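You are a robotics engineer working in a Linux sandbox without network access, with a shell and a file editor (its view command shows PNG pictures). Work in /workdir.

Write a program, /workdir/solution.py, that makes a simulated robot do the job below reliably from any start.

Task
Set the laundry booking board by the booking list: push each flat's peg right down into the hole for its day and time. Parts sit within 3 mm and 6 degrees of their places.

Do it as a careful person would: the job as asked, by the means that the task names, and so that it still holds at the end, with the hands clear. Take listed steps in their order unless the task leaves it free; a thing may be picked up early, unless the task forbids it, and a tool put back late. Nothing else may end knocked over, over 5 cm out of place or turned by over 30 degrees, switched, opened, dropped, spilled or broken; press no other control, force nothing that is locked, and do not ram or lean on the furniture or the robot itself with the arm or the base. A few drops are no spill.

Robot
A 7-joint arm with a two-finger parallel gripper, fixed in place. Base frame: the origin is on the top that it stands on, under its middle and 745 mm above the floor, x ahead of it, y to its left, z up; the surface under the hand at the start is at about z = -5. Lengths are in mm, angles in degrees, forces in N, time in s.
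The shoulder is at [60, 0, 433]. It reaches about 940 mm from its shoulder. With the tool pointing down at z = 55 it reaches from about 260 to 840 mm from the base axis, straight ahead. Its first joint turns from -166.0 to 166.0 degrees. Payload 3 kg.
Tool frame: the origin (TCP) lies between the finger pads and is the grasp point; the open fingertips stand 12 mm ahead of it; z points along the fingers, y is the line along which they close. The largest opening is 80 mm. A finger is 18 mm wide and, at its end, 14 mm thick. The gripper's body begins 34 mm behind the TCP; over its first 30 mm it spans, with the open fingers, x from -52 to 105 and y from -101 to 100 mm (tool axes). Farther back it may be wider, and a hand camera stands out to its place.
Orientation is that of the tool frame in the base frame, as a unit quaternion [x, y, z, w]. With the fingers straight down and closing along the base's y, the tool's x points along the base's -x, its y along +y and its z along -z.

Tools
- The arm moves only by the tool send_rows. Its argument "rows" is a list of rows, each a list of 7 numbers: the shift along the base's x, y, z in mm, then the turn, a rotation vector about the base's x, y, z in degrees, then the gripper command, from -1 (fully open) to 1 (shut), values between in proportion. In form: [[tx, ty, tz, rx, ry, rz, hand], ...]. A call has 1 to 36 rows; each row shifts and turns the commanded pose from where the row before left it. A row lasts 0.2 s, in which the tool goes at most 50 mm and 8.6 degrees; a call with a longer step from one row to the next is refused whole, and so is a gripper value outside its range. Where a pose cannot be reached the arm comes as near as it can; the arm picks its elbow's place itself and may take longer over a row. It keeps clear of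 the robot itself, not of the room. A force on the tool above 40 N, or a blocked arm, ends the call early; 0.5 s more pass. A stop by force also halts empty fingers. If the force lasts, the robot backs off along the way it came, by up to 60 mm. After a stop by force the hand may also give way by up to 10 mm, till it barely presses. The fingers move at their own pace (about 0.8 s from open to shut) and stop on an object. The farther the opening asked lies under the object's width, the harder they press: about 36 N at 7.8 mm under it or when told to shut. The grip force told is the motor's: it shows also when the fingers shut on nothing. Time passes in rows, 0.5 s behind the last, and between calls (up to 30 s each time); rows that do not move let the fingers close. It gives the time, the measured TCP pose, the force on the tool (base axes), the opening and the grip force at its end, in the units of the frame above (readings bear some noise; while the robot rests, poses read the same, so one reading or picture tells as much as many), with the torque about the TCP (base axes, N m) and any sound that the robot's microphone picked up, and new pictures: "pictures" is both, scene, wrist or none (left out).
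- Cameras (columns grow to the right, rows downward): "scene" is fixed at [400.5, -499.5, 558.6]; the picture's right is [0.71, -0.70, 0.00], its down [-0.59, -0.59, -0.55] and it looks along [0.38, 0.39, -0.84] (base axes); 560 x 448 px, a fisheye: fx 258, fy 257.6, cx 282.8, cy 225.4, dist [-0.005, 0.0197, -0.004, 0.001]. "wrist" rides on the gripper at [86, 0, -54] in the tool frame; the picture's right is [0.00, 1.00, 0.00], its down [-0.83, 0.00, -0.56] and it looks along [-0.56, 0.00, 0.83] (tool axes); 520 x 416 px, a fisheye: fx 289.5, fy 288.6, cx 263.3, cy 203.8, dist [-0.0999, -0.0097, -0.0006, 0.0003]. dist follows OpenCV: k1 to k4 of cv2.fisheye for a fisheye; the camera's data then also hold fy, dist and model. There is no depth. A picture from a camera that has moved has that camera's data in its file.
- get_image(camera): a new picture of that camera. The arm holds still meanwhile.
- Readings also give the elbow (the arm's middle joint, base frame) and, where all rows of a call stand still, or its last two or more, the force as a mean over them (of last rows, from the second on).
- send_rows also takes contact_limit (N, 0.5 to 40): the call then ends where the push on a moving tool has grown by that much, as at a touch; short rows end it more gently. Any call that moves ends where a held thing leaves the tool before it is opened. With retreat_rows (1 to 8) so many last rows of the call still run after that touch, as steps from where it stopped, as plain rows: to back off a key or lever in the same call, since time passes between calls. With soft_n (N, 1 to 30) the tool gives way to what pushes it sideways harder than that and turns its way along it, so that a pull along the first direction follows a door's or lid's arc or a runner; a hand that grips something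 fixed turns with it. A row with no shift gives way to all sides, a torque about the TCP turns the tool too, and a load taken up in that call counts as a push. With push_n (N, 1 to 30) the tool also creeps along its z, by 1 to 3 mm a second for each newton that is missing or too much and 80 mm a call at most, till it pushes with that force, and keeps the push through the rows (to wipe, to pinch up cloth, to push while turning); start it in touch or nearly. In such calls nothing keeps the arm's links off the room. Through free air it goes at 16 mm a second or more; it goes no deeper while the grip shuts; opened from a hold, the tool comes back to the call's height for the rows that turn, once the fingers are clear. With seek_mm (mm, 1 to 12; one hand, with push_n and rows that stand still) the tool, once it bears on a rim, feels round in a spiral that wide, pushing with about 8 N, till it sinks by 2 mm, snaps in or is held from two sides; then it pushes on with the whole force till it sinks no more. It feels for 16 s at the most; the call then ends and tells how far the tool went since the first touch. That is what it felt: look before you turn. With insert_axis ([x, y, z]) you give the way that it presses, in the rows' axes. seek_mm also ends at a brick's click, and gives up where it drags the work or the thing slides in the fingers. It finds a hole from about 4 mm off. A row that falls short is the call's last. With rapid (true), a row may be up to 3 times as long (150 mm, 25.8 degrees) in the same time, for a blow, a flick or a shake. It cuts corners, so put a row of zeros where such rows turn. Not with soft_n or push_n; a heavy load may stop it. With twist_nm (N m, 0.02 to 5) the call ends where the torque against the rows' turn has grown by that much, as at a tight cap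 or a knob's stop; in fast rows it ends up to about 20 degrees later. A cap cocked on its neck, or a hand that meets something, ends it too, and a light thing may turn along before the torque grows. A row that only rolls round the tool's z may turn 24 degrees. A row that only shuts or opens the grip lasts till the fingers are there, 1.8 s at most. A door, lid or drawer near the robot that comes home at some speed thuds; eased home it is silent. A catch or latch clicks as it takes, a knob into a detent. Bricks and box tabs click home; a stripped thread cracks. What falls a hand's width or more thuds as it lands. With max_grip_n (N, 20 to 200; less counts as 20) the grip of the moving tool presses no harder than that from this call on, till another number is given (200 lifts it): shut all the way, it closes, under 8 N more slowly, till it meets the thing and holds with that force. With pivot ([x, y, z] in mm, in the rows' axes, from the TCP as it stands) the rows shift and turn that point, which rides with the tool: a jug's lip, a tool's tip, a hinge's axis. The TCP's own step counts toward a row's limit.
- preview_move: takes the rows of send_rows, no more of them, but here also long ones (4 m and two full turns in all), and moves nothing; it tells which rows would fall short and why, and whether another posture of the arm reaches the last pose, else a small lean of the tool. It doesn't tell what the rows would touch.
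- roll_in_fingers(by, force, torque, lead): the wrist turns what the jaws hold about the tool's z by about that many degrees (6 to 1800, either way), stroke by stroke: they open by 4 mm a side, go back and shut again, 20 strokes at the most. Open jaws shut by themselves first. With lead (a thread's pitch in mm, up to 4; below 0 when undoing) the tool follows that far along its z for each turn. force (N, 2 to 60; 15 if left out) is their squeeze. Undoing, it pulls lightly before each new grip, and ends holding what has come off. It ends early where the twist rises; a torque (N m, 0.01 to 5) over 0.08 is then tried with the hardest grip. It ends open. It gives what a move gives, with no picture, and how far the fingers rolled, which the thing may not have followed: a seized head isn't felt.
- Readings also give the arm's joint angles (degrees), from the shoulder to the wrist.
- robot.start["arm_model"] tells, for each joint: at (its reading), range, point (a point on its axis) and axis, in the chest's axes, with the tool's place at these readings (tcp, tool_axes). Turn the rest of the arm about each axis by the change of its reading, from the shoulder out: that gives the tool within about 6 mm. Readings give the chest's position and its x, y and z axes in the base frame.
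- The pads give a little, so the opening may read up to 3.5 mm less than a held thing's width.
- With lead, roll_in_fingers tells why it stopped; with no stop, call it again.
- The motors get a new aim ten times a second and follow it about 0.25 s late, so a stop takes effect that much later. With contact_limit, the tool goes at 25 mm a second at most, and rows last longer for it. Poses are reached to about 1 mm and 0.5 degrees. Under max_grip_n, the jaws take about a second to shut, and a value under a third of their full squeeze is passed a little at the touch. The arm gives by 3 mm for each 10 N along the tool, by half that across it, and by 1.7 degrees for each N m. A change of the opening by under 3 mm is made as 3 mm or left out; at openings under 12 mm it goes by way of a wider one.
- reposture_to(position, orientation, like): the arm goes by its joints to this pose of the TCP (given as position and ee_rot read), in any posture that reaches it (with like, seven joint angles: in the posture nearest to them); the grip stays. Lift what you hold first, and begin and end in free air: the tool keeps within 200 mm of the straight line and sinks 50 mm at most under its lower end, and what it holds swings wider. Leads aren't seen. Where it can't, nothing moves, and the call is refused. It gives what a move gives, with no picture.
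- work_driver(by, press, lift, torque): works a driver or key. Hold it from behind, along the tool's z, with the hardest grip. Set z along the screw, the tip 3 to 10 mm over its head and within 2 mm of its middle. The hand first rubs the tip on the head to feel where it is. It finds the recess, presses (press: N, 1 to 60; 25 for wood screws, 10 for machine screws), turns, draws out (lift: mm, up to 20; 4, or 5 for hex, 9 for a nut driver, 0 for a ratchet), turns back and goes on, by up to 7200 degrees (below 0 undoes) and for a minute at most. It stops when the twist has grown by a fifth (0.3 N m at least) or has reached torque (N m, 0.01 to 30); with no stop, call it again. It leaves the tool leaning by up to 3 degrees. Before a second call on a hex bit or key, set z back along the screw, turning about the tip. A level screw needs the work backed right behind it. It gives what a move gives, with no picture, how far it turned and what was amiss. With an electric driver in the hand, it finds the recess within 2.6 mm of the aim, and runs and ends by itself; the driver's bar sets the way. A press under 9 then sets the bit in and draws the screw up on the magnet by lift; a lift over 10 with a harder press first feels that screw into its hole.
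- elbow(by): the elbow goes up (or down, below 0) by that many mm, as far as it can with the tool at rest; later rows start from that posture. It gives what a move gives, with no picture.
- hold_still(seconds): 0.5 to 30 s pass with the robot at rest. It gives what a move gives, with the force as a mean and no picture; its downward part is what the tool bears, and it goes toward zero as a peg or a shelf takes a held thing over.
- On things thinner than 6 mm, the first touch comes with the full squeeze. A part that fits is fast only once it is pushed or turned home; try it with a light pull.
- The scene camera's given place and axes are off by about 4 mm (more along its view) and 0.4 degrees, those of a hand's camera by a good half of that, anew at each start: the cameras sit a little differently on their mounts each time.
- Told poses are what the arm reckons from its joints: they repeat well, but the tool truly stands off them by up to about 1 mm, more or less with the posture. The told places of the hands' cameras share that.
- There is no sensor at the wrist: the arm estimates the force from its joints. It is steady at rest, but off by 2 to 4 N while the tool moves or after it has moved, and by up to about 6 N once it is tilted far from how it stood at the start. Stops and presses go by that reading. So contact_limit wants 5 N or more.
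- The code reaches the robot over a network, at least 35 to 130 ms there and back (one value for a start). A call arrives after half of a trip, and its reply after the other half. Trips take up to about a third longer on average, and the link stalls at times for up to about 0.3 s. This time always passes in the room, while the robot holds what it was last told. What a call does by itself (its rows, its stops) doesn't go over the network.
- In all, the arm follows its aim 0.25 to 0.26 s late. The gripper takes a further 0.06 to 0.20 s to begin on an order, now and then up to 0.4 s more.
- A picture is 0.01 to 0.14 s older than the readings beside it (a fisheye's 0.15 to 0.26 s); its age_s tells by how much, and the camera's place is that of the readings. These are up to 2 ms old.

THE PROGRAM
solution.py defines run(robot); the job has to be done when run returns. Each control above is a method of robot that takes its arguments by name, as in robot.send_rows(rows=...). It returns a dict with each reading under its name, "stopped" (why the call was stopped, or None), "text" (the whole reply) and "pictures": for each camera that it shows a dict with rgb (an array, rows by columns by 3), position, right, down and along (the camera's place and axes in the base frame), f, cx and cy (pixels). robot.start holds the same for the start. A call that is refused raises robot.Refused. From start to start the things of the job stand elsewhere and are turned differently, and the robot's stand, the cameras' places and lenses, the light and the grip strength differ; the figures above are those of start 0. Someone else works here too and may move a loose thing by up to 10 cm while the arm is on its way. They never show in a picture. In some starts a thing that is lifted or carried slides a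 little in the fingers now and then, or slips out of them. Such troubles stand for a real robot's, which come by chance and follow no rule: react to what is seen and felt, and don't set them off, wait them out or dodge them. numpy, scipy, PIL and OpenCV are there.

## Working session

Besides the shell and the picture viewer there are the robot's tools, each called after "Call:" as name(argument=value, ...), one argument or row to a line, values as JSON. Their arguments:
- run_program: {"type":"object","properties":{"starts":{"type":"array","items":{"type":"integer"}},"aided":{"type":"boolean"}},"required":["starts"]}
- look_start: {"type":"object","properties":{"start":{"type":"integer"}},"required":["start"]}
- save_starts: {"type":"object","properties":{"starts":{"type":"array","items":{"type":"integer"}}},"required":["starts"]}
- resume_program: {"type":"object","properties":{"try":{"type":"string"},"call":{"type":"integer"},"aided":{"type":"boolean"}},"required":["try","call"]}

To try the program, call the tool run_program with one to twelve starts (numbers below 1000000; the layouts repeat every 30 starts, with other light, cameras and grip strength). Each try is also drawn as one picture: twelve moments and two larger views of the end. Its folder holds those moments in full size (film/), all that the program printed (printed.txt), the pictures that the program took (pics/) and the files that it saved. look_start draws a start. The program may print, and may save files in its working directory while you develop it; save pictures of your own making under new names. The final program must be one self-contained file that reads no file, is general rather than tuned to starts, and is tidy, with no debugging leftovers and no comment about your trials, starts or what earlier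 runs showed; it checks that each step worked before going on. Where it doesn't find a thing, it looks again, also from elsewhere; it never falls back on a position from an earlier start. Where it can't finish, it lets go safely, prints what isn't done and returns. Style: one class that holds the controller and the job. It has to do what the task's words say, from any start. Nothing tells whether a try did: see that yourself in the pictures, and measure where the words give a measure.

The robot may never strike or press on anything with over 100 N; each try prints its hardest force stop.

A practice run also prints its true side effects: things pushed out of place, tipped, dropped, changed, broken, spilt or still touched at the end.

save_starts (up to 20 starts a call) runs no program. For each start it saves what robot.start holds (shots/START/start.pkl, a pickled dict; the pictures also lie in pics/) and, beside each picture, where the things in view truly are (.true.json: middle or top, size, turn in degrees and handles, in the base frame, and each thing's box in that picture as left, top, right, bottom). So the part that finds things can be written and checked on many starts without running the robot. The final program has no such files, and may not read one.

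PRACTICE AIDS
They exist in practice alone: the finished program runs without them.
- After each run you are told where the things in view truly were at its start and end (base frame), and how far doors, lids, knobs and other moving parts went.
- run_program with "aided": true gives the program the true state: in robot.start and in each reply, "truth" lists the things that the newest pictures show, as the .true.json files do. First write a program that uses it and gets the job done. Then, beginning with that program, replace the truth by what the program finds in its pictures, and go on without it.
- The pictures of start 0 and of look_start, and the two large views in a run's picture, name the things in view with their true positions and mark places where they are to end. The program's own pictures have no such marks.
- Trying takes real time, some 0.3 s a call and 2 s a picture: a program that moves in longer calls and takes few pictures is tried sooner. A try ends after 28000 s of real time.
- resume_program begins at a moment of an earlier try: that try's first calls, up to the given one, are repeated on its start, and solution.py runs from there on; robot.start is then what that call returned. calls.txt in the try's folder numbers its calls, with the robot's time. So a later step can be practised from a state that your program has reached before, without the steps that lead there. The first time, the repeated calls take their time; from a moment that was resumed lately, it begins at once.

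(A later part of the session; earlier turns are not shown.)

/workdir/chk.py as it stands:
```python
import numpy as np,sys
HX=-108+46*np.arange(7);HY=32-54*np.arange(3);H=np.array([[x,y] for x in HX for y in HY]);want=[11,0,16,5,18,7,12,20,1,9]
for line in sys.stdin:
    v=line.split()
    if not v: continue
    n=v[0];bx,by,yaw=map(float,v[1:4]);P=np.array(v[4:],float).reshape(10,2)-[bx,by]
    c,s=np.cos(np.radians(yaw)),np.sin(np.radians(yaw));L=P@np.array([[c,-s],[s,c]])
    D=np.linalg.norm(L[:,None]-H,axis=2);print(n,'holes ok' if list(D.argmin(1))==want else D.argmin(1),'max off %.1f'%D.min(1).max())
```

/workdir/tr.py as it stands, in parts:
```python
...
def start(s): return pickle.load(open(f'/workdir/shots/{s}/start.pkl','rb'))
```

Call:
run_program(
  starts=[3002,3033,3064,3095,3126,3157,3188,3219],
)

```text
start 3002: the program ran to its end; ended at 400 s after 260 calls; force stops 0; side effects: none; picture: runs/053_start3002/film.png
truly, at the start (base frame, mm): booking board middle [520.0, -143.0, 11.0], turned 92.0 degrees; red booking peg middle [475.0, -482.0, 24.0], turned 90.0 degrees; yellow booking peg middle [602.0, 131.0, 24.0], turned 95.0 degrees; blue booking peg middle [573.0, -418.0, 24.0], turned 90.0 degrees; green booking peg middle [540.0, -482.0, 24.0], turned 90.0 degrees; white booking peg middle [498.0, 185.0, 24.0], turned 95.0 degrees; orange booking peg middle [472.0, 119.0, 24.0], turned 95.0 degrees; pink booking peg middle [564.0, 191.0, 24.0], turned 95.0 degrees; purple booking peg middle [537.0, 125.0, 24.0], turned 95.0 degrees; brown booking peg middle [448.0, -376.0, 16.0], turned 179.0 degrees; beige peg block middle [534.0, 157.0, 10.0], turned 95.0 degrees
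truly, at the end (base frame, mm): booking board middle [520.0, -143.0, 11.0], turned 92.0 degrees; red booking peg middle [596.0, -110.0, 26.0], turned 150.0 degrees; yellow booking peg middle [492.0, -252.0, 26.0], turned 52.0 degrees; blue booking peg middle [538.0, -20.0, 26.0], turned 127.0 degrees; green booking peg middle [599.0, -203.0, 26.0], turned 143.0 degrees; white booking peg middle [483.0, 24.0, 26.0], turned 82.0 degrees; orange booking peg middle [543.0, -158.0, 26.0], turned 82.0 degrees; black booking peg middle [486.0, -68.0, 26.0], turned 105.0 degrees; pink booking peg middle [590.0, 27.0, 26.0], turned 103.0 degrees; purple booking peg middle [547.0, -250.0, 26.0], turned 62.0 degrees; brown booking peg middle [488.0, -114.0, 26.0], turned -151.0 degrees; booking list middle [280.0, -178.0, 128.0], turned 89.0 degrees; brown peg block middle [540.0, -450.0, 10.0], turned 90.0 degrees; beige peg block middle [533.0, 156.0, 10.0], turned 95.0 degrees
The board is set by the list.

start 3033: the program ran to its end; ended at 790 s after 574 calls; force stops 0; side effects: none; picture: runs/053_start3033/film.png
truly, at the start (base frame, mm): booking board middle [488.0, 276.0, 11.0], turned 135.0 degrees; red booking peg middle [606.0, -98.0, 16.0], turned -176.0 degrees; yellow booking peg middle [432.0, 573.0, 16.0], turned 62.0 degrees; blue booking peg middle [646.0, 115.0, 16.0], turned -65.0 degrees; green booking peg middle [775.0, 0.0, 8.0], turned -136.0 degrees; white booking peg middle [238.0, 476.0, 24.0], turned 132.0 degrees; orange booking peg middle [257.0, 408.0, 24.0], turned 132.0 degrees; black booking peg middle [769.0, 87.0, 24.0], turned 135.0 degrees; pink booking peg middle [400.0, 607.0, 16.0], turned 62.0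 degrees; purple booking peg middle [305.0, 451.0, 24.0], turned 132.0 degrees; brown booking peg middle [548.0, 21.0, 8.0], turned 51.0 degrees; booking list middle [315.0, 87.0, 128.0], turned 137.0 degrees; brown peg block middle [700.0, 64.0, 10.0], turned 135.0 degrees
truly, at the end (base frame, mm): booking board middle [488.0, 276.0, 11.0], turned 135.0 degrees; red booking peg middle [520.0, 351.0, 26.0], turned 82.0 degrees; yellow booking peg middle [542.0, 177.0, 26.0], turned 2.0 degrees; blue booking peg middle [418.0, 378.0, 26.0], turned -40.0 degrees; green booking peg middle [586.0, 286.0, 26.0], turned 125.0 degrees; white booking peg middle [347.0, 372.0, 26.0], turned 115.0 degrees; orange booking peg middle [515.0, 281.0, 26.0], turned 92.0 degrees; black booking peg middle [412.0, 307.0, 26.0], turned 175.0 degrees; pink booking peg middle [423.0, 448.0, 26.0], turned 72.0 degrees; purple booking peg middle [580.0, 215.0, 26.0], turned 84.0 degrees; brown booking peg middle [444.0, 274.0, 26.0], turned 61.0 degrees; booking list middle [315.0, 87.0, 128.0], turned 137.0 degrees
The board is set by the list.

start 3064: the program ran to its end; ended at 549 s after 383 calls; force stops 0; side effects: none; picture: runs/053_start3064/film.png
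truly, at the start (base frame, mm): booking board middle [416.0, 325.0, 16.0], turned -3.0 degrees; red booking peg middle [26.0, 398.0, 21.0], turned 104.0 degrees; yellow booking peg middle [668.0, 245.0, 29.0], turned 0.0 degrees; blue booking peg middle [148.0, 270.0, 29.0], turned -6.0 degrees; green booking peg middle [88.0, 309.0, 29.0], turned -6.0 degrees; white booking peg middle [773.0, 329.0, 21.0], turned 104.0 degrees; orange booking peg middle [668.0, 375.0, 29.0], turned 0.0 degrees; black booking peg middle [81.0, 245.0, 29.0], turned -6.0 degrees; pink booking peg middle [752.0, 121.0, 21.0], turned -73.0 degrees; purple booking peg middle [668.0, 310.0, 29.0], turned 0.0 degrees; brown booking peg middle [183.0, 464.0, 21.0], turned -14.0 degrees; beige peg block middle [700.0, 310.0, 15.0], turned 0.0 degrees; booking list middle [394.0, 572.0, 133.0], turned -1.0 degrees
truly, at the end (base frame, mm): booking board middle [416.0, 325.0, 16.0], turned -3.0 degrees; red booking peg middle [442.0, 247.0, 31.0], turned 37.0 degrees; yellow booking peg middle [310.0, 362.0, 31.0], turned 30.0 degrees; blue booking peg middle [536.0, 297.0, 31.0], turned -61.0 degrees; green booking peg middle [350.0, 252.0, 31.0], turned -51.0 degrees; white booking peg middle [585.0, 348.0, 31.0], turned 104.0 degrees; orange booking peg middle [399.0, 304.0, 31.0], turned 10.0 degrees; black booking peg middle [494.0, 352.0, 31.0], turned -96.0 degrees; pink booking peg middle [580.0, 241.0, 31.0], turned 106.0 degrees; purple booking peg middle [307.0, 308.0, 31.0], turned 25.0 degrees; brown booking peg middle [448.0, 355.0, 31.0], turned -99.0 degrees; booking list middle [394.0, 572.0, 133.0], turned -1.0 degrees; beige peg block middle [700.0, 310.0, 15.0],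 turned 0.0 degrees
The board is set by the list.

start 3095: the program ran to its end; ended at 868 s after 585 calls; force stops 0; side effects: none; picture: runs/053_start3095/film.png
truly, at the start (base frame, mm): booking board middle [449.0, 219.0, 11.0], turned 137.0 degrees; red booking peg middle [641.0, -38.0, 24.0], turned 126.0 degrees; yellow booking peg middle [319.0, 439.0, 8.0], turned -136.0 degrees; blue booking peg middle [683.0, 71.0, 24.0], turned 126.0 degrees; green booking peg middle [694.0, 0.0, 24.0], turned 126.0 degrees; white booking peg middle [165.0, 472.0, 24.0], turned 133.0 degrees; orange booking peg middle [254.0, 326.0, 16.0], turned 148.0 degrees; black booking peg middle [796.0, 89.0, 8.0], turned -41.0 degrees; pink booking peg middle [213.0, 517.0, 24.0], turned 133.0 degrees; purple booking peg middle [233.0, 448.0, 24.0], turned 133.0 degrees; brown booking peg middle [630.0, 33.0, 24.0], turned 126.0 degrees; beige peg block middle [211.0, 471.0, 10.0], turned 133.0 degrees; booking list middle [304.0, 22.0, 128.0], turned 136.0 degrees
truly, at the end (base frame, mm): booking board middle [449.0, 219.0, 11.0], turned 137.0 degrees; red booking peg middle [478.0, 296.0, 26.0], turned -177.0 degrees; yellow booking peg middle [506.0, 123.0, 26.0], turned 97.0 degrees; blue booking peg middle [374.0, 318.0, 26.0], turned 171.0 degrees; green booking peg middle [547.0, 233.0, 26.0], turned 174.0 degrees; white booking peg middle [304.0, 310.0, 26.0], turned 101.0 degrees; orange booking peg middle [476.0, 224.0, 26.0], turned -66.0 degrees; black booking peg middle [372.0, 248.0, 26.0], turned -46.0 degrees; pink booking peg middle [377.0, 389.0, 26.0], turned 106.0 degrees; purple booking peg middle [544.0, 162.0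, 26.0], turned 86.0 degrees; brown booking peg middle [405.0, 216.0, 26.0], turned 153.0 degrees; booking list middle [304.0, 22.0, 128.0], turned 136.0 degrees
The board is set by the list.

start 3126: the program ran to its end; ended at 537 s after 368 calls; force stops 0; side effects: none; picture: runs/053_start3126/film.png
truly, at the start (base frame, mm): booking board middle [418.0, 276.0, 11.0], turned 135.0 degrees; red booking peg middle [615.0, -16.0, 24.0], turned 136.0 degrees; yellow booking peg middle [329.0, 545.0, 8.0], turned 136.0 degrees; blue booking peg middle [575.0, 108.0, 16.0], turned 175.0 degrees; green booking peg middle [660.0, 31.0, 24.0], turned 136.0 degrees; white booking peg middle [100.0, 441.0, 16.0], turned 66.0 degrees; orange booking peg middle [182.0, 419.0, 24.0], turned 135.0 degrees; black booking peg middle [705.0, 77.0, 24.0], turned 136.0 degrees; pink booking peg middle [166.0, 553.0, 16.0], turned 2.0 degrees; purple booking peg middle [228.0, 465.0, 24.0], turned 135.0 degrees; beige peg block middle [205.0, 488.0, 10.0], turned 135.0 degrees
truly, at the end (base frame, mm): booking board middle [417.0, 276.0, 11.0], turned 135.0 degrees; red booking peg middle [449.0, 351.0, 26.0], turned -166.0 degrees; yellow booking peg middle [471.0, 177.0, 26.0], turned -101.0 degrees; blue booking peg middle [347.0, 378.0, 26.0], turned -138.0 degrees; green booking peg middle [515.0, 286.0, 26.0], turned 174.0 degrees; white booking peg middle [276.0, 372.0, 26.0], turned 60.0 degrees; orange booking peg middle [445.0, 280.0, 26.0], turned 98.0 degrees; black booking peg middle [341.0, 307.0, 26.0], turned -175.0 degrees; pink booking peg middle [353.0, 448.0, 26.0], turned -23.0 degrees; purple booking peg middle [510.0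, 215.0, 26.0], turned 82.0 degrees; brown booking peg middle [374.0, 275.0, 26.0], turned -77.0 degrees; booking list middle [300.0, 101.0, 128.0], turned 135.0 degrees; brown peg block middle [636.0, 53.0, 10.0], turned 136.0 degrees; beige peg block middle [205.0, 488.0, 10.0], turned 135.0 degrees
The board is set by the list.

start 3157: the program ran to its end; ended at 607 s after 444 calls; force stops 0; side effects: none; picture: runs/053_start3157/film.png
truly, at the start (base frame, mm): booking board middle [478.0, -96.0, 11.0], turned 92.0 degrees; red booking peg middle [410.0, -460.0, 24.0], turned 84.0 degrees; yellow booking peg middle [654.0, 192.0, 16.0], turned -174.0 degrees; blue booking peg middle [508.0, -341.0, 8.0], turned 170.0 degrees; green booking peg middle [474.0, -467.0, 24.0], turned 84.0 degrees; white booking peg middle [306.0, 261.0, 16.0], turned -67.0 degrees; orange booking peg middle [417.0, 198.0, 24.0], turned 85.0 degrees; black booking peg middle [593.0, -457.0, 16.0], turned -150.0 degrees; pink booking peg middle [520.0, 253.0, 24.0], turned 85.0 degrees; purple booking peg middle [482.0, 192.0, 24.0], turned 85.0 degrees; brown booking peg middle [449.0, -400.0, 24.0], turned 84.0 degrees; beige peg block middle [485.0, 224.0, 10.0], turned 85.0 degrees; booking list middle [236.0, -68.0, 128.0], turned 89.0 degrees
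truly, at the end (base frame, mm): booking board middle [478.0, -96.0, 11.0], turned 92.0 degrees; red booking peg middle [553.0, -63.0, 26.0], turned 131.0 degrees; yellow booking peg middle [450.0, -205.0, 26.0], turned -164.0 degrees; blue booking peg middle [495.0, 27.0, 26.0], turned -129.0 degrees; green booking peg middle [557.0, -155.0, 26.0], turned 136.0 degrees; white booking peg middle [439.0, 70.0, 26.0], turned -115.0 degrees; orange booking peg middle [501.0, -111.0, 26.0], turned 25.0 degrees; black booking peg middle [444.0, -22.0, 26.0], turned -44.0 degrees; pink booking peg middle [548.0, 75.0, 26.0], turned 92.0 degrees; purple booking peg middle [505.0, -204.0, 26.0], turned 53.0 degrees; brown booking peg middle [445.0, -68.0, 26.0], turned 91.0 degrees; booking list middle [236.0, -68.0, 128.0], turned 89.0 degrees
The board is set by the list.

start 3188: the program ran to its end; ended at 449 s after 297 calls; force stops 0; side effects: none; picture: runs/053_start3188/film.png
truly, at the start (base frame, mm): booking board middle [522.0, 152.0, 11.0], turned 138.0 degrees; red booking peg middle [727.0, -155.0, 16.0], turned -18.0 degrees; yellow booking peg middle [430.0, 401.0, 16.0], turned 11.0 degrees; blue booking peg middle [736.0, 4.0, 24.0], turned 135.0 degrees; green booking peg middle [758.0, -65.0, 24.0], turned 135.0 degrees; white booking peg middle [236.0, 361.0, 24.0], turned 132.0 degrees; orange booking peg middle [255.0, 291.0, 24.0], turned 132.0 degrees; black booking peg middle [852.0, -7.0, 16.0], turned 94.0 degrees; pink booking peg middle [286.0, 404.0, 24.0], turned 132.0 degrees; purple booking peg middle [303.0, 335.0, 24.0], turned 132.0 degrees; brown booking peg middle [689.0, -43.0, 24.0], turned 135.0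 degrees; booking list middle [354.0, -28.0, 128.0], turned 134.0 degrees; brown peg block middle [735.0, -42.0, 10.0], turned 135.0 degrees
truly, at the end (base frame, mm): booking board middle [522.0, 152.0, 11.0], turned 138.0 degrees; red booking peg middle [551.0, 229.0, 26.0], turned 20.0 degrees; yellow booking peg middle [580.0, 56.0, 26.0], turned -26.0 degrees; blue booking peg middle [447.0, 250.0, 26.0], turned 164.0 degrees; green booking peg middle [619.0, 167.0, 26.0], turned 176.0 degrees; white booking peg middle [377.0, 241.0, 26.0], turned 102.0 degrees; orange booking peg middle [549.0, 158.0, 26.0], turned 64.0 degrees; black booking peg middle [444.0, 180.0, 26.0], turned 87.0 degrees; pink booking peg middle [448.0, 321.0, 26.0], turned 92.0 degrees; purple booking peg middle [616.0, 96.0, 26.0], turned 100.0 degrees; brown booking peg middle [478.0, 149.0, 26.0], turned 152.0 degrees; booking list middle [354.0, -28.0, 128.0], turned 134.0 degrees
The board is set by the list.

start 3219: the program ran to its end; ended at 788 s after 486 calls; force stops 0; side effects: none; picture: runs/053_start3219/film.png
truly, at the start (base frame, mm): booking board middle [331.0, 408.0, 16.0], turned -91.0 degrees; red booking peg middle [359.0, 766.0, 29.0], turned -85.0 degrees; yellow booking peg middle [245.0, 132.0, 29.0], turned -90.0 degrees; blue booking peg middle [267.0, 693.0, 29.0], turned -85.0 degrees; green booking peg middle [294.0, 760.0, 29.0], turned -85.0 degrees; white booking peg middle [486.0, 48.0, 21.0], turned -65.0 degrees; orange booking peg middle [375.0, 132.0, 29.0], turned -90.0 degrees; black booking peg middle [229.0, 754.0, 29.0], turned -85.0 degrees; pink booking peg middle [337.0, -43.0, 21.0], turned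 -9.0 degrees; purple booking peg middle [311.0, 174.0, 21.0], turned -56.0 degrees; brown booking peg middle [416.0, 705.0, 21.0], turned 134.0 degrees; beige peg block middle [310.0, 100.0, 15.0], turned -90.0 degrees; booking list middle [566.0, 427.0, 133.0], turned -89.0 degrees
truly, at the end (base frame, mm): booking board middle [331.0, 408.0, 16.0], turned -91.0 degrees; red booking peg middle [255.0, 379.0, 31.0], turned -160.0 degrees; yellow booking peg middle [364.0, 516.0, 31.0], turned 57.0 degrees; blue booking peg middle [308.0, 287.0, 31.0], turned -105.0 degrees; green booking peg middle [256.0, 470.0, 31.0], turned -82.0 degrees; white booking peg middle [361.0, 240.0, 31.0], turned 97.0 degrees; orange booking peg middle [310.0, 424.0, 31.0], turned -90.0 degrees; black booking peg middle [363.0, 332.0, 31.0], turned 158.0 degrees; pink booking peg middle [253.0, 241.0, 31.0], turned 34.0 degrees; purple booking peg middle [311.0, 516.0, 31.0], turned 25.0 degrees; brown booking peg middle [363.0, 378.0, 31.0], turned 44.0 degrees; booking list middle [566.0, 427.0, 133.0], turned -89.0 degrees
The board is set by the list.
```

```bash
cd /workdir && python3 chk.py <<'E'
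3002 520 -143 92 596 -110 492 -252 538 -20 599 -203 483 24 543 -158 486 -68 590 27 547 -250 488 -114
3033 488 276 135 520 351 542 177 418 378 586 286 347 372 515 281 412 307 423 448 580 215 444 274
3064 416 325 -3 442 247 310 362 536 297 350 252 585 348 399 304 494 352 580 241 307 308 448 355
3095 449 219 137 478 296 506 123 374 318 547 233 304 310 476 224 372 248 377 389 544 162 405 216
3126 417 276 135 449 351 471 177 347 378 515 286 276 372 445 280 341 307 353 448 510 215 374 275
3157 478 -96 92 553 -63 450 -205 495 27 557 -155 439 70 501 -111 444 -22 548 75 505 -204 445 -68
3188 522 152 138 551 229 580 56 447 250 619 167 377 241 549 158 444 180 448 321 616 96 478 149
3219 331 408 -91 255 379 364 516 308 287 256 470 361 240 310 424 363 332 253 241 311 516 363 378
E
```

```text
3002 holes ok max off 1.3
3033 holes ok max off 0.8
3064 holes ok max off 1.1
3095 holes ok max off 1.3
3126 holes ok max off 1.2
3157 holes ok max off 1.5
3188 holes ok max off 1.3
3219 holes ok max off 1.4
```

Call:
run_program(
  starts=[3250,3281,3312,3343,3374,3405,3436,3467],
)

```text
start 3250: the program ran to its end; ended at 853 s after 545 calls; force stops 0; side effects: none; picture: runs/054_start3250/film.png
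truly, at the start (base frame, mm): booking board middle [523.0, 241.0, 11.0], turned 135.0 degrees; red booking peg middle [772.0, -140.0, 16.0], turned 46.0 degrees; yellow booking peg middle [350.0, 503.0, 24.0], turned 134.0 degrees; blue booking peg middle [687.0, 84.0, 16.0], turned 122.0 degrees; green booking peg middle [758.0, -53.0, 16.0], turned -71.0 degrees; white booking peg middle [235.0, 481.0, 24.0], turned 134.0 degrees; orange booking peg middle [285.0, 337.0, 16.0], turned -152.0 degrees; black booking peg middle [906.0, -6.0, 16.0], turned 173.0 degrees; pink booking peg middle [282.0, 527.0, 24.0], turned 134.0 degrees; purple booking peg middle [303.0, 458.0, 24.0], turned 134.0 degrees; brown booking peg middle [689.0, 28.0, 24.0], turned 135.0 degrees; booking list middle [392.0, 17.0, 128.0], turned 137.0 degrees; brown peg block middle [735.0, 29.0, 10.0], turned 135.0 degrees
truly, at the end (base frame, mm): booking board middle [523.0, 241.0, 11.0], turned 135.0 degrees; red booking peg middle [556.0, 315.0, 26.0], turned 83.0 degrees; yellow booking peg middle [577.0, 142.0, 26.0], turned 134.0 degrees; blue booking peg middle [452.0, 343.0, 26.0], turned 146.0 degrees; green booking peg middle [621.0, 251.0, 26.0], turned -37.0 degrees; white booking peg middle [382.0, 337.0, 26.0], turned 111.0 degrees; orange booking peg middle [550.0, 245.0, 26.0], turned 176.0 degrees; black booking peg middle [447.0, 271.0, 26.0], turned -83.0 degrees; pink booking peg middle [458.0, 414.0, 26.0], turned 99.0 degrees; purple booking peg middle [615.0, 181.0, 26.0], turned 101.0 degrees; brown booking peg middle [479.0, 240.0, 26.0], turned 159.0 degrees; booking list middle [392.0, 17.0, 128.0], turned 137.0 degrees; brown peg block middle [735.0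, 29.0, 10.0], turned 135.0 degrees
The board is set by the list.

start 3281: the program ran to its end; ended at 751 s after 510 calls; force stops 0; side effects: none; picture: runs/054_start3281/film.png
truly, at the start (base frame, mm): booking board middle [523.0, 216.0, 11.0], turned 136.0 degrees; red booking peg middle [718.0, -58.0, 24.0], turned 140.0 degrees; yellow booking peg middle [421.0, 594.0, 16.0], turned -177.0 degrees; blue booking peg middle [731.0, 58.0, 24.0], turned 140.0 degrees; green booking peg middle [759.0, -9.0, 24.0], turned 140.0 degrees; white booking peg middle [250.0, 527.0, 8.0], turned -133.0 degrees; orange booking peg middle [288.0, 384.0, 24.0], turned 135.0 degrees; black booking peg middle [891.0, -26.0, 16.0], turned -48.0 degrees; pink booking peg middle [316.0, 571.0, 16.0], turned -177.0 degrees; purple booking peg middle [374.0, 383.0, 8.0], turned -133.0 degrees; brown booking peg middle [689.0, 7.0, 24.0], turned 140.0 degrees; booking list middle [311.0, 93.0, 128.0], turned 135.0 degrees; beige peg block middle [311.0, 453.0, 10.0], turned 135.0 degrees; brown peg block middle [735.0, 12.0, 10.0], turned 140.0 degrees
truly, at the end (base frame, mm): booking board middle [523.0, 216.0, 11.0], turned 136.0 degrees; red booking peg middle [555.0, 291.0, 26.0], turned -180.0 degrees; yellow booking peg middle [579.0, 118.0, 26.0], turned 134.0 degrees; blue booking peg middle [450.0, 316.0, 26.0], turned 179.0 degrees; green booking peg middle [621.0, 227.0, 26.0], turned 173.0 degrees; white booking peg middle [380.0, 309.0, 26.0], turned 127.0 degrees; orange booking peg middle [550.0, 220.0, 26.0], turned 95.0 degrees; black booking peg middle [446.0, 245.0, 26.0], turned 168.0 degrees; pink booking peg middle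 [454.0, 387.0, 26.0], turned -156.0 degrees; purple booking peg middle [616.0, 157.0, 26.0], turned 110.0 degrees; brown booking peg middle [479.0, 214.0, 26.0], turned 159.0 degrees; booking list middle [311.0, 93.0, 128.0], turned 135.0 degrees; brown peg block middle [735.0, 12.0, 10.0], turned 140.0 degrees; beige peg block middle [311.0, 453.0, 10.0], turned 135.0 degrees
The board is set by the list.

start 3312: the program ran to its end; ended at 553 s after 372 calls; force stops 0; side effects: none; picture: runs/054_start3312/film.png
truly, at the start (base frame, mm): booking board middle [465.0, 270.0, 11.0], turned 139.0 degrees; red booking peg middle [635.0, -21.0, 16.0], turned 53.0 degrees; yellow booking peg middle [409.0, 589.0, 16.0], turned -40.0 degrees; blue booking peg middle [693.0, 252.0, 16.0], turned 4.0 degrees; green booking peg middle [723.0, 41.0, 24.0], turned 135.0 degrees; white booking peg middle [227.0, 479.0, 24.0], turned 133.0 degrees; orange booking peg middle [247.0, 411.0, 24.0], turned 133.0 degrees; black booking peg middle [771.0, 144.0, 16.0], turned -134.0 degrees; pink booking peg middle [290.0, 607.0, 16.0], turned 135.0 degrees; purple booking peg middle [295.0, 455.0, 24.0], turned 133.0 degrees; brown booking peg middle [632.0, 99.0, 16.0], turned -16.0 degrees; beige peg block middle [273.0, 478.0, 10.0], turned 133.0 degrees; booking list middle [308.0, 96.0, 128.0], turned 135.0 degrees
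truly, at the end (base frame, mm): booking board middle [465.0, 270.0, 11.0], turned 139.0 degrees; red booking peg middle [493.0, 347.0, 26.0], turned 88.0 degrees; yellow booking peg middle [525.0, 175.0, 26.0], turned 130.0 degrees; blue booking peg middle [388.0, 367.0, 26.0], turned 58.0 degrees; green booking peg middle [562.0, 285.0, 26.0], turned 175.0 degrees; white booking peg middle [317.0, 356.0, 26.0], turned 123.0 degrees; orange booking peg middle [492.0, 276.0, 26.0], turned 100.0 degrees; black booking peg middle [386.0, 296.0, 26.0], turned -39.0 degrees; pink booking peg middle [389.0, 438.0, 26.0], turned 122.0 degrees; purple booking peg middle [560.0, 215.0, 26.0], turned 87.0 degrees; brown booking peg middle [421.0, 266.0, 26.0], turned -11.0 degrees; booking list middle [308.0, 96.0, 128.0], turned 135.0 degrees; beige peg block middle [273.0, 478.0, 10.0], turned 133.0 degrees; brown peg block middle [700.0, 64.0, 10.0], turned 135.0 degrees
The board is set by the list.

start 3343: the program ran to its end; ended at 562 s after 393 calls; force stops 0; side effects: none; picture: runs/054_start3343/film.png
truly, at the start (base frame, mm): booking board middle [478.0, 190.0, 11.0], turned 134.0 degrees; red booking peg middle [676.0, -61.0, 24.0], turned 128.0 degrees; yellow booking peg middle [358.0, 429.0, 24.0], turned 133.0 degrees; blue booking peg middle [713.0, 50.0, 24.0], turned 128.0 degrees; green booking peg middle [727.0, -21.0, 24.0], turned 128.0 degrees; white booking peg middle [171.0, 493.0, 16.0], turned 147.0 degrees; orange booking peg middle [161.0, 288.0, 16.0], turned -165.0 degrees; black booking peg middle [778.0, 20.0, 24.0], turned 128.0 degrees; pink booking peg middle [291.0, 453.0, 24.0], turned 133.0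 degrees; purple booking peg middle [311.0, 384.0, 24.0], turned 133.0 degrees; brown booking peg middle [661.0, 9.0, 24.0], turned 128.0 degrees; beige peg block middle [289.0, 407.0, 10.0], turned 133.0 degrees; booking list middle [375.0, -38.0, 128.0], turned 135.0 degrees
truly, at the end (base frame, mm): booking board middle [478.0, 190.0, 11.0], turned 134.0 degrees; red booking peg middle [512.0, 264.0, 26.0], turned 158.0 degrees; yellow booking peg middle [531.0, 90.0, 26.0], turned 83.0 degrees; blue booking peg middle [409.0, 292.0, 26.0], turned 159.0 degrees; green booking peg middle [576.0, 199.0, 26.0], turned 168.0 degrees; white booking peg middle [338.0, 287.0, 26.0], turned 20.0 degrees; orange booking peg middle [505.0, 194.0, 26.0], turned -45.0 degrees; black booking peg middle [402.0, 222.0, 26.0], turned 104.0 degrees; pink booking peg middle [415.0, 363.0, 26.0], turned 91.0 degrees; purple booking peg middle [570.0, 128.0, 26.0], turned 98.0 degrees; brown booking peg middle [435.0, 189.0, 26.0], turned 148.0 degrees; booking list middle [375.0, -38.0, 128.0], turned 135.0 degrees; brown peg block middle [707.0, 5.0, 10.0], turned 128.0 degrees; beige peg block middle [289.0, 407.0, 10.0], turned 133.0 degrees
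The board is set by the list.

start 3374: the program ran to its end; ended at 501 s after 351 calls; force stops 0; side effects: none; picture: runs/054_start3374/film.png
truly, at the start (base frame, mm): booking board middle [476.0, 274.0, 11.0], turned 132.0 degrees; red booking peg middle [677.0, -5.0, 24.0], turned 135.0 degrees; yellow booking peg middle [364.0, 573.0, 16.0], turned -100.0 degrees; blue booking peg middle [701.0, 110.0, 24.0], turned 135.0 degrees; green booking peg middle [723.0, 41.0, 24.0], turned 135.0 degrees; white booking peg middle [230.0, 487.0, 24.0], turned 135.0 degrees; orange booking peg middle [252.0, 419.0, 24.0], turned 135.0 degrees; black booking peg middle [824.0, 87.0, 16.0], turned 56.0 degrees; pink booking peg middle [256.0, 614.0, 8.0], turned -128.0 degrees; purple booking peg middle [298.0, 465.0, 24.0], turned 135.0 degrees; brown booking peg middle [605.0, 92.0, 8.0], turned -140.0 degrees; beige peg block middle [276.0, 488.0, 10.0], turned 135.0 degrees; booking list middle [300.0, 95.0, 128.0], turned 135.0 degrees
truly, at the end (base frame, mm): booking board middle [476.0, 274.0, 11.0], turned 132.0 degrees; red booking peg middle [513.0, 348.0, 26.0], turned -178.0 degrees; yellow booking peg middle [526.0, 173.0, 26.0], turned -112.0 degrees; blue booking peg middle [410.0, 380.0, 26.0], turned -177.0 degrees; green booking peg middle [574.0, 279.0, 26.0], turned -177.0 degrees; white booking peg middle [339.0, 377.0, 26.0], turned 100.0 degrees; orange booking peg middle [503.0, 277.0, 26.0], turned 115.0 degrees; black booking peg middle [402.0, 309.0, 26.0], turned 35.0 degrees; pink booking peg middle [420.0, 449.0, 26.0], turned -31.0 degrees; purple booking peg middle [566.0, 209.0, 26.0], turned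 85.0 degrees; brown booking peg middle [433.0, 275.0, 26.0], turned -48.0 degrees; beige peg block middle [276.0, 488.0, 10.0], turned 135.0 degrees; booking list middle [300.0, 95.0, 128.0], turned 135.0 degrees
The board is set by the list.

start 3405: the program ran to its end; ended at 1094 s after 689 calls; force stops 0; side effects: none; picture: runs/054_start3405/film.png
truly, at the start (base frame, mm): booking board middle [467.0, 280.0, 11.0], turned 135.0 degrees; red booking peg middle [684.0, -11.0, 24.0], turned 128.0 degrees; yellow booking peg middle [352.0, 513.0, 24.0], turned 125.0 degrees; blue booking peg middle [722.0, 99.0, 24.0], turned 128.0 degrees; green booking peg middle [736.0, 29.0, 24.0], turned 128.0 degrees; white booking peg middle [235.0, 509.0, 24.0], turned 125.0 degrees; orange booking peg middle [159.0, 367.0, 16.0], turned 102.0 degrees; black booking peg middle [853.0, 118.0, 8.0], turned -55.0 degrees; pink booking peg middle [255.0, 657.0, 16.0], turned 59.0 degrees; purple booking peg middle [298.0, 476.0, 24.0], turned 125.0 degrees; brown booking peg middle [593.0, 61.0, 16.0], turned -22.0 degrees; booking list middle [324.0, 98.0, 128.0], turned 134.0 degrees; brown peg block middle [716.0, 54.0, 10.0], turned 128.0 degrees
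truly, at the end (base frame, mm): booking board middle [467.0, 280.0, 11.0], turned 135.0 degrees; red booking peg middle [500.0, 355.0, 26.0], turned 168.0 degrees; yellow booking peg middle [520.0, 180.0, 26.0], turned 86.0 degrees; blue booking peg middle [398.0, 382.0, 26.0], turned 169.0 degrees; green booking peg middle [565.0, 289.0, 26.0], turned 150.0 degrees; white booking peg middle [327.0, 377.0, 26.0], turned 108.0 degrees; orange booking peg middle [494.0, 284.0, 26.0], turned 21.0 degrees; black booking peg middle [391.0, 311.0, 26.0], turned 69.0 degrees; pink booking peg middle [404.0, 453.0, 26.0], turned -62.0 degrees; purple booking peg middle [558.0, 218.0, 26.0], turned 88.0 degrees; brown booking peg middle [424.0, 279.0, 26.0], turned 5.0 degrees; beige peg block middle [280.0, 502.0, 10.0], turned 125.0 degrees; booking list middle [324.0, 98.0, 128.0], turned 134.0 degrees
The board is set by the list.

start 3436: the program ran to its end; ended at 667 s after 467 calls; force stops 0; side effects: none; picture: runs/054_start3436/film.png
truly, at the start (base frame, mm): booking board middle [310.0, -400.0, 16.0], turned -90.0 degrees; red booking peg middle [420.0, -68.0, 29.0], turned -90.0 degrees; yellow booking peg middle [245.0, -668.0, 29.0], turned -90.0 degrees; blue booking peg middle [240.0, -166.0, 21.0], turned -126.0 degrees; green booking peg middle [330.0, 48.0, 21.0], turned -173.0 degrees; white booking peg middle [371.0, -773.0, 21.0], turned 87.0 degrees; orange booking peg middle [355.0, -627.0, 21.0], turned -133.0 degrees; black booking peg middle [229.0, -49.0, 21.0], turned 13.0 degrees; pink booking peg middle [277.0, -732.0, 29.0], turned -90.0 degrees; purple booking peg middle [310.0, -668.0, 29.0], turned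 -90.0 degrees; brown booking peg middle [359.0, -180.0, 18.0], turned -149.0 degrees; booking list middle [569.0, -390.0, 133.0], turned -90.0 degrees; brown peg block middle [355.0, -100.0, 15.0], turned -90.0 degrees
truly, at the end (base frame, mm): booking board middle [310.0, -400.0, 16.0], turned -90.0 degrees; red booking peg middle [234.0, -430.0, 31.0], turned -132.0 degrees; yellow booking peg middle [342.0, -292.0, 31.0], turned -7.0 degrees; blue booking peg middle [289.0, -522.0, 31.0], turned 116.0 degrees; green booking peg middle [234.0, -337.0, 31.0], turned -13.0 degrees; white booking peg middle [342.0, -567.0, 31.0], turned 100.0 degrees; orange booking peg middle [288.0, -384.0, 31.0], turned -133.0 degrees; black booking peg middle [342.0, -475.0, 31.0], turned 110.0 degrees; pink booking peg middle [234.0, -568.0, 31.0], turned -95.0 degrees; purple booking peg middle [289.0, -292.0, 31.0], turned -82.0 degrees; brown booking peg middle [342.0, -429.0, 31.0], turned -139.0 degrees; booking list middle [569.0, -390.0, 133.0], turned -90.0 degrees
The board is set by the list.

start 3467: the program ran to its end; ended at 597 s after 430 calls; force stops 0; side effects: none; picture: runs/054_start3467/film.png
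truly, at the start (base frame, mm): booking board middle [519.0, 224.0, 11.0], turned 136.0 degrees; red booking peg middle [714.0, -47.0, 24.0], turned 145.0 degrees; yellow booking peg middle [442.0, 578.0, 16.0], turned 156.0 degrees; blue booking peg middle [719.0, 70.0, 24.0], turned 145.0 degrees; green booking peg middle [859.0, -42.0, 16.0], turned 25.0 degrees; white booking peg middle [265.0, 452.0, 24.0], turned 135.0 degrees; orange booking peg middle [288.0, 384.0, 24.0], turned 135.0 degrees; black booking peg middle [789.0, 59.0, 24.0], turned 145.0 degrees; pink booking peg middle [331.0, 576.0, 16.0], turned 50.0 degrees; purple booking peg middle [334.0, 430.0, 24.0], turned 135.0 degrees; brown booking peg middle [681.0, 16.0, 24.0], turned 145.0 degrees; brown peg block middle [726.0, 25.0, 10.0], turned 145.0 degrees; booking list middle [331.0, 84.0, 128.0], turned 134.0 degrees
truly, at the end (base frame, mm): booking board middle [519.0, 224.0, 11.0], turned 136.0 degrees; red booking peg middle [551.0, 300.0, 26.0], turned -170.0 degrees; yellow booking peg middle [574.0, 126.0, 26.0], turned -146.0 degrees; blue booking peg middle [447.0, 325.0, 26.0], turned -178.0 degrees; green booking peg middle [616.0, 235.0, 26.0], turned 10.0 degrees; white booking peg middle [377.0, 319.0, 26.0], turned 112.0 degrees; orange booking peg middle [546.0, 228.0, 26.0], turned 112.0 degrees; black booking peg middle [443.0, 254.0, 26.0], turned 173.0 degrees; pink booking peg middle [453.0, 396.0, 26.0], turned 50.0 degrees; purple booking peg middle [612.0, 164.0, 26.0], turned 118.0 degrees; brown booking peg middle [476.0, 222.0, 26.0], turned 172.0 degrees; booking list middle [331.0, 84.0, 128.0], turned 134.0 degrees; brown peg block middle [724.0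, 25.0, 10.0], turned 145.0 degrees; beige peg block middle [311.0, 452.0, 10.0], turned 135.0 degrees
The board is set by the list.
```

```bash
cd /workdir && python3 chk.py <<'E'
3250 523 241 135 556 315 577 142 452 343 621 251 382 337 550 245 447 271 458 414 615 181 479 240
3281 523 216 136 555 291 579 118 450 316 621 227 380 309 550 220 446 245 454 387 616 157 479 214
3312 465 270 139 493 347 525 175 388 367 562 285 317 356 492 276 386 296 389 438 560 215 421 266
3343 478 190 134 512 264 531 90 409 292 576 199 338 287 505 194 402 222 415 363 570 128 435 189
3374 476 274 132 513 348 526 173 410 380 574 279 339 377 503 277 402 309 420 449 566 209 433 275
3405 467 280 135 500 355 520 180 398 382 565 289 327 377 494 284 391 311 404 453 558 218 424 279
3436 310 -400 -90 234 -430 342 -292 289 -522 234 -337 342 -567 288 -384 342 -475 234 -568 289 -292 342 -429
3467 519 224 136 551 300 574 126 447 325 616 235 377 319 546 228 443 254 453 396 612 164 476 222
E
python3 - <<'E'
import glob,re,numpy as np
for d in sorted(glob.glob('runs/05[1-4]_*')):
    L=[l.split() for l in open(d+'/calls.txt')]
    s=''.join(l[3][0] for l in L); dt=np.diff([0]+[float(l[1]) for l in L])
    five=[dt[m.start()+1:m.end()-1].round(1).tolist() for m in re.finditer(r'gsssss+r',s)]
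    print(d[5:], 'surveys',int((dt>20).sum()),'swing-loss',len(re.findall('(?=rsr)',s)),'five-sends',five)
E
cmp solution.py final_053.py && echo final
```

```text
3250 holes ok max off 1.2
3281 holes ok max off 1.0
3312 holes ok max off 1.7
3343 holes ok max off 1.6
3374 holes ok max off 1.7
3405 holes ok max off 2.1
3436 holes ok max off 1.0
3467 holes ok max off 2.1
051_start2506 surveys 2 swing-loss 0 five-sends []
051_start2537 surveys 4 swing-loss 0 five-sends [[1.0, 2.9, 1.2, 1.6, 0.8]]
051_start2568 surveys 2 swing-loss 0 five-sends []
051_start2599 surveys 3 swing-loss 0 five-sends [[1.1, 2.9, 1.0, 1.4, 0.8]]
051_start2630 surveys 2 swing-loss 0 five-sends []
051_start2661 surveys 3 swing-loss 0 five-sends [[1.1, 3.0, 1.2, 1.5, 0.4]]
051_start2692 surveys 2 swing-loss 0 five-sends []
051_start2723 surveys 2 swing-loss 0 five-sends []
052_start2754 surveys 2 swing-loss 0 five-sends []
052_start2785 surveys 3 swing-loss 0 five-sends [[1.0, 3.1, 1.0, 1.4, 0.8]]
052_start2816 surveys 2 swing-loss 0 five-sends []
052_start2847 surveys 2 swing-loss 0 five-sends []
052_start2878 surveys 4 swing-loss 0 five-sends [[1.1, 3.0, 1.1, 1.3, 1.3]]
052_start2909 surveys 2 swing-loss 0 five-sends []
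052_start2940 surveys 2 swing-loss 0 five-sends []
052_start2971 surveys 6 swing-loss 1 five-sends [[1.0, 3.0, 1.0, 1.5, 0.8], [1.1, 3.0, 1.2, 1.4, 0.8], [1.1, 2.9, 1.0, 1.6, 0.8]]
053_start3002 surveys 1 swing-loss 0 five-sends []
053_start3033 surveys 2 swing-loss 0 five-sends []
053_start3064 surveys 2 swing-loss 0 five-sends []
053_start3095 surveys 5 swing-loss 1 five-sends [[1.1, 3.0, 1.2, 1.4, 0.8]]
053_start3126 surveys 1 swing-loss 0 five-sends []
053_start3157 surveys 1 swing-loss 0 five-sends []
053_start3188 surveys 2 swing-loss 0 five-sends []
053_start3219 surveys 4 swing-loss 0 five-sends [[0.9, 3.1, 1.0, 1.4, 0.5], [1.1, 3.1, 1.0, 1.6, 0.8]]
054_start3250 surveys 5 swing-loss 1 five-sends [[0.9, 3.0, 1.2, 1.5, 0.8], [0.9, 3.0, 1.2, 1.6, 0.5]]
054_start3281 surveys 2 swing-loss 0 five-sends []
054_start3312 surveys 2 swing-loss 0 five-sends []
054_start3343 surveys 2 swing-loss 0 five-sends []
054_start3374 surveys 2 swing-loss 0 five-sends []
054_start3405 surveys 6 swing-loss 3 five-sends [[1.0, 3.0, 1.1, 1.7, 0.8]]
054_start3436 surveys 3 swing-loss 1 five-sends []
054_start3467 surveys 2 swing-loss 0 five-sends []
final
```

View /workdir/runs/054_start3405/film.png

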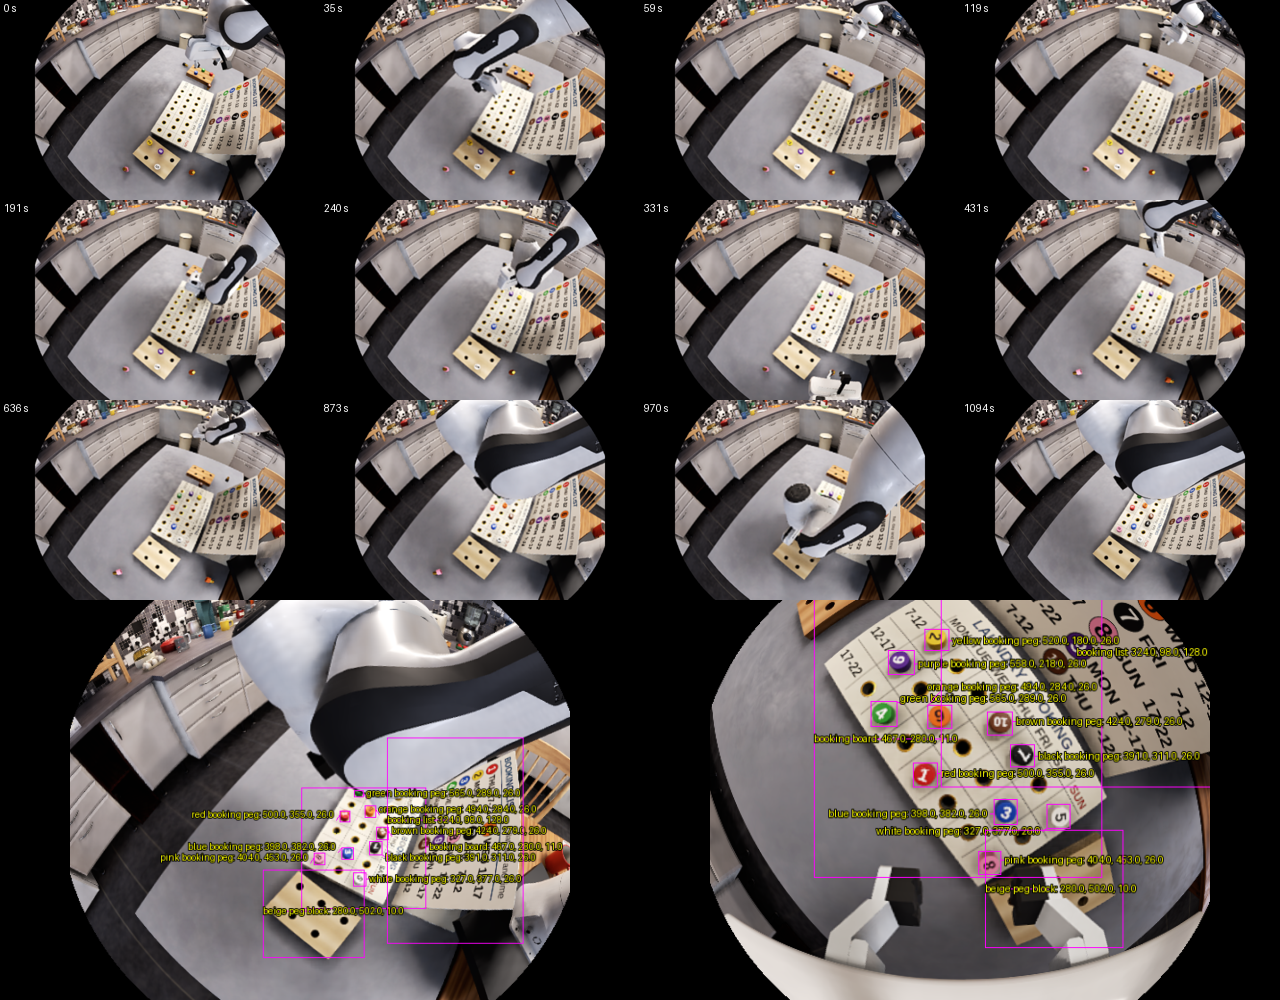

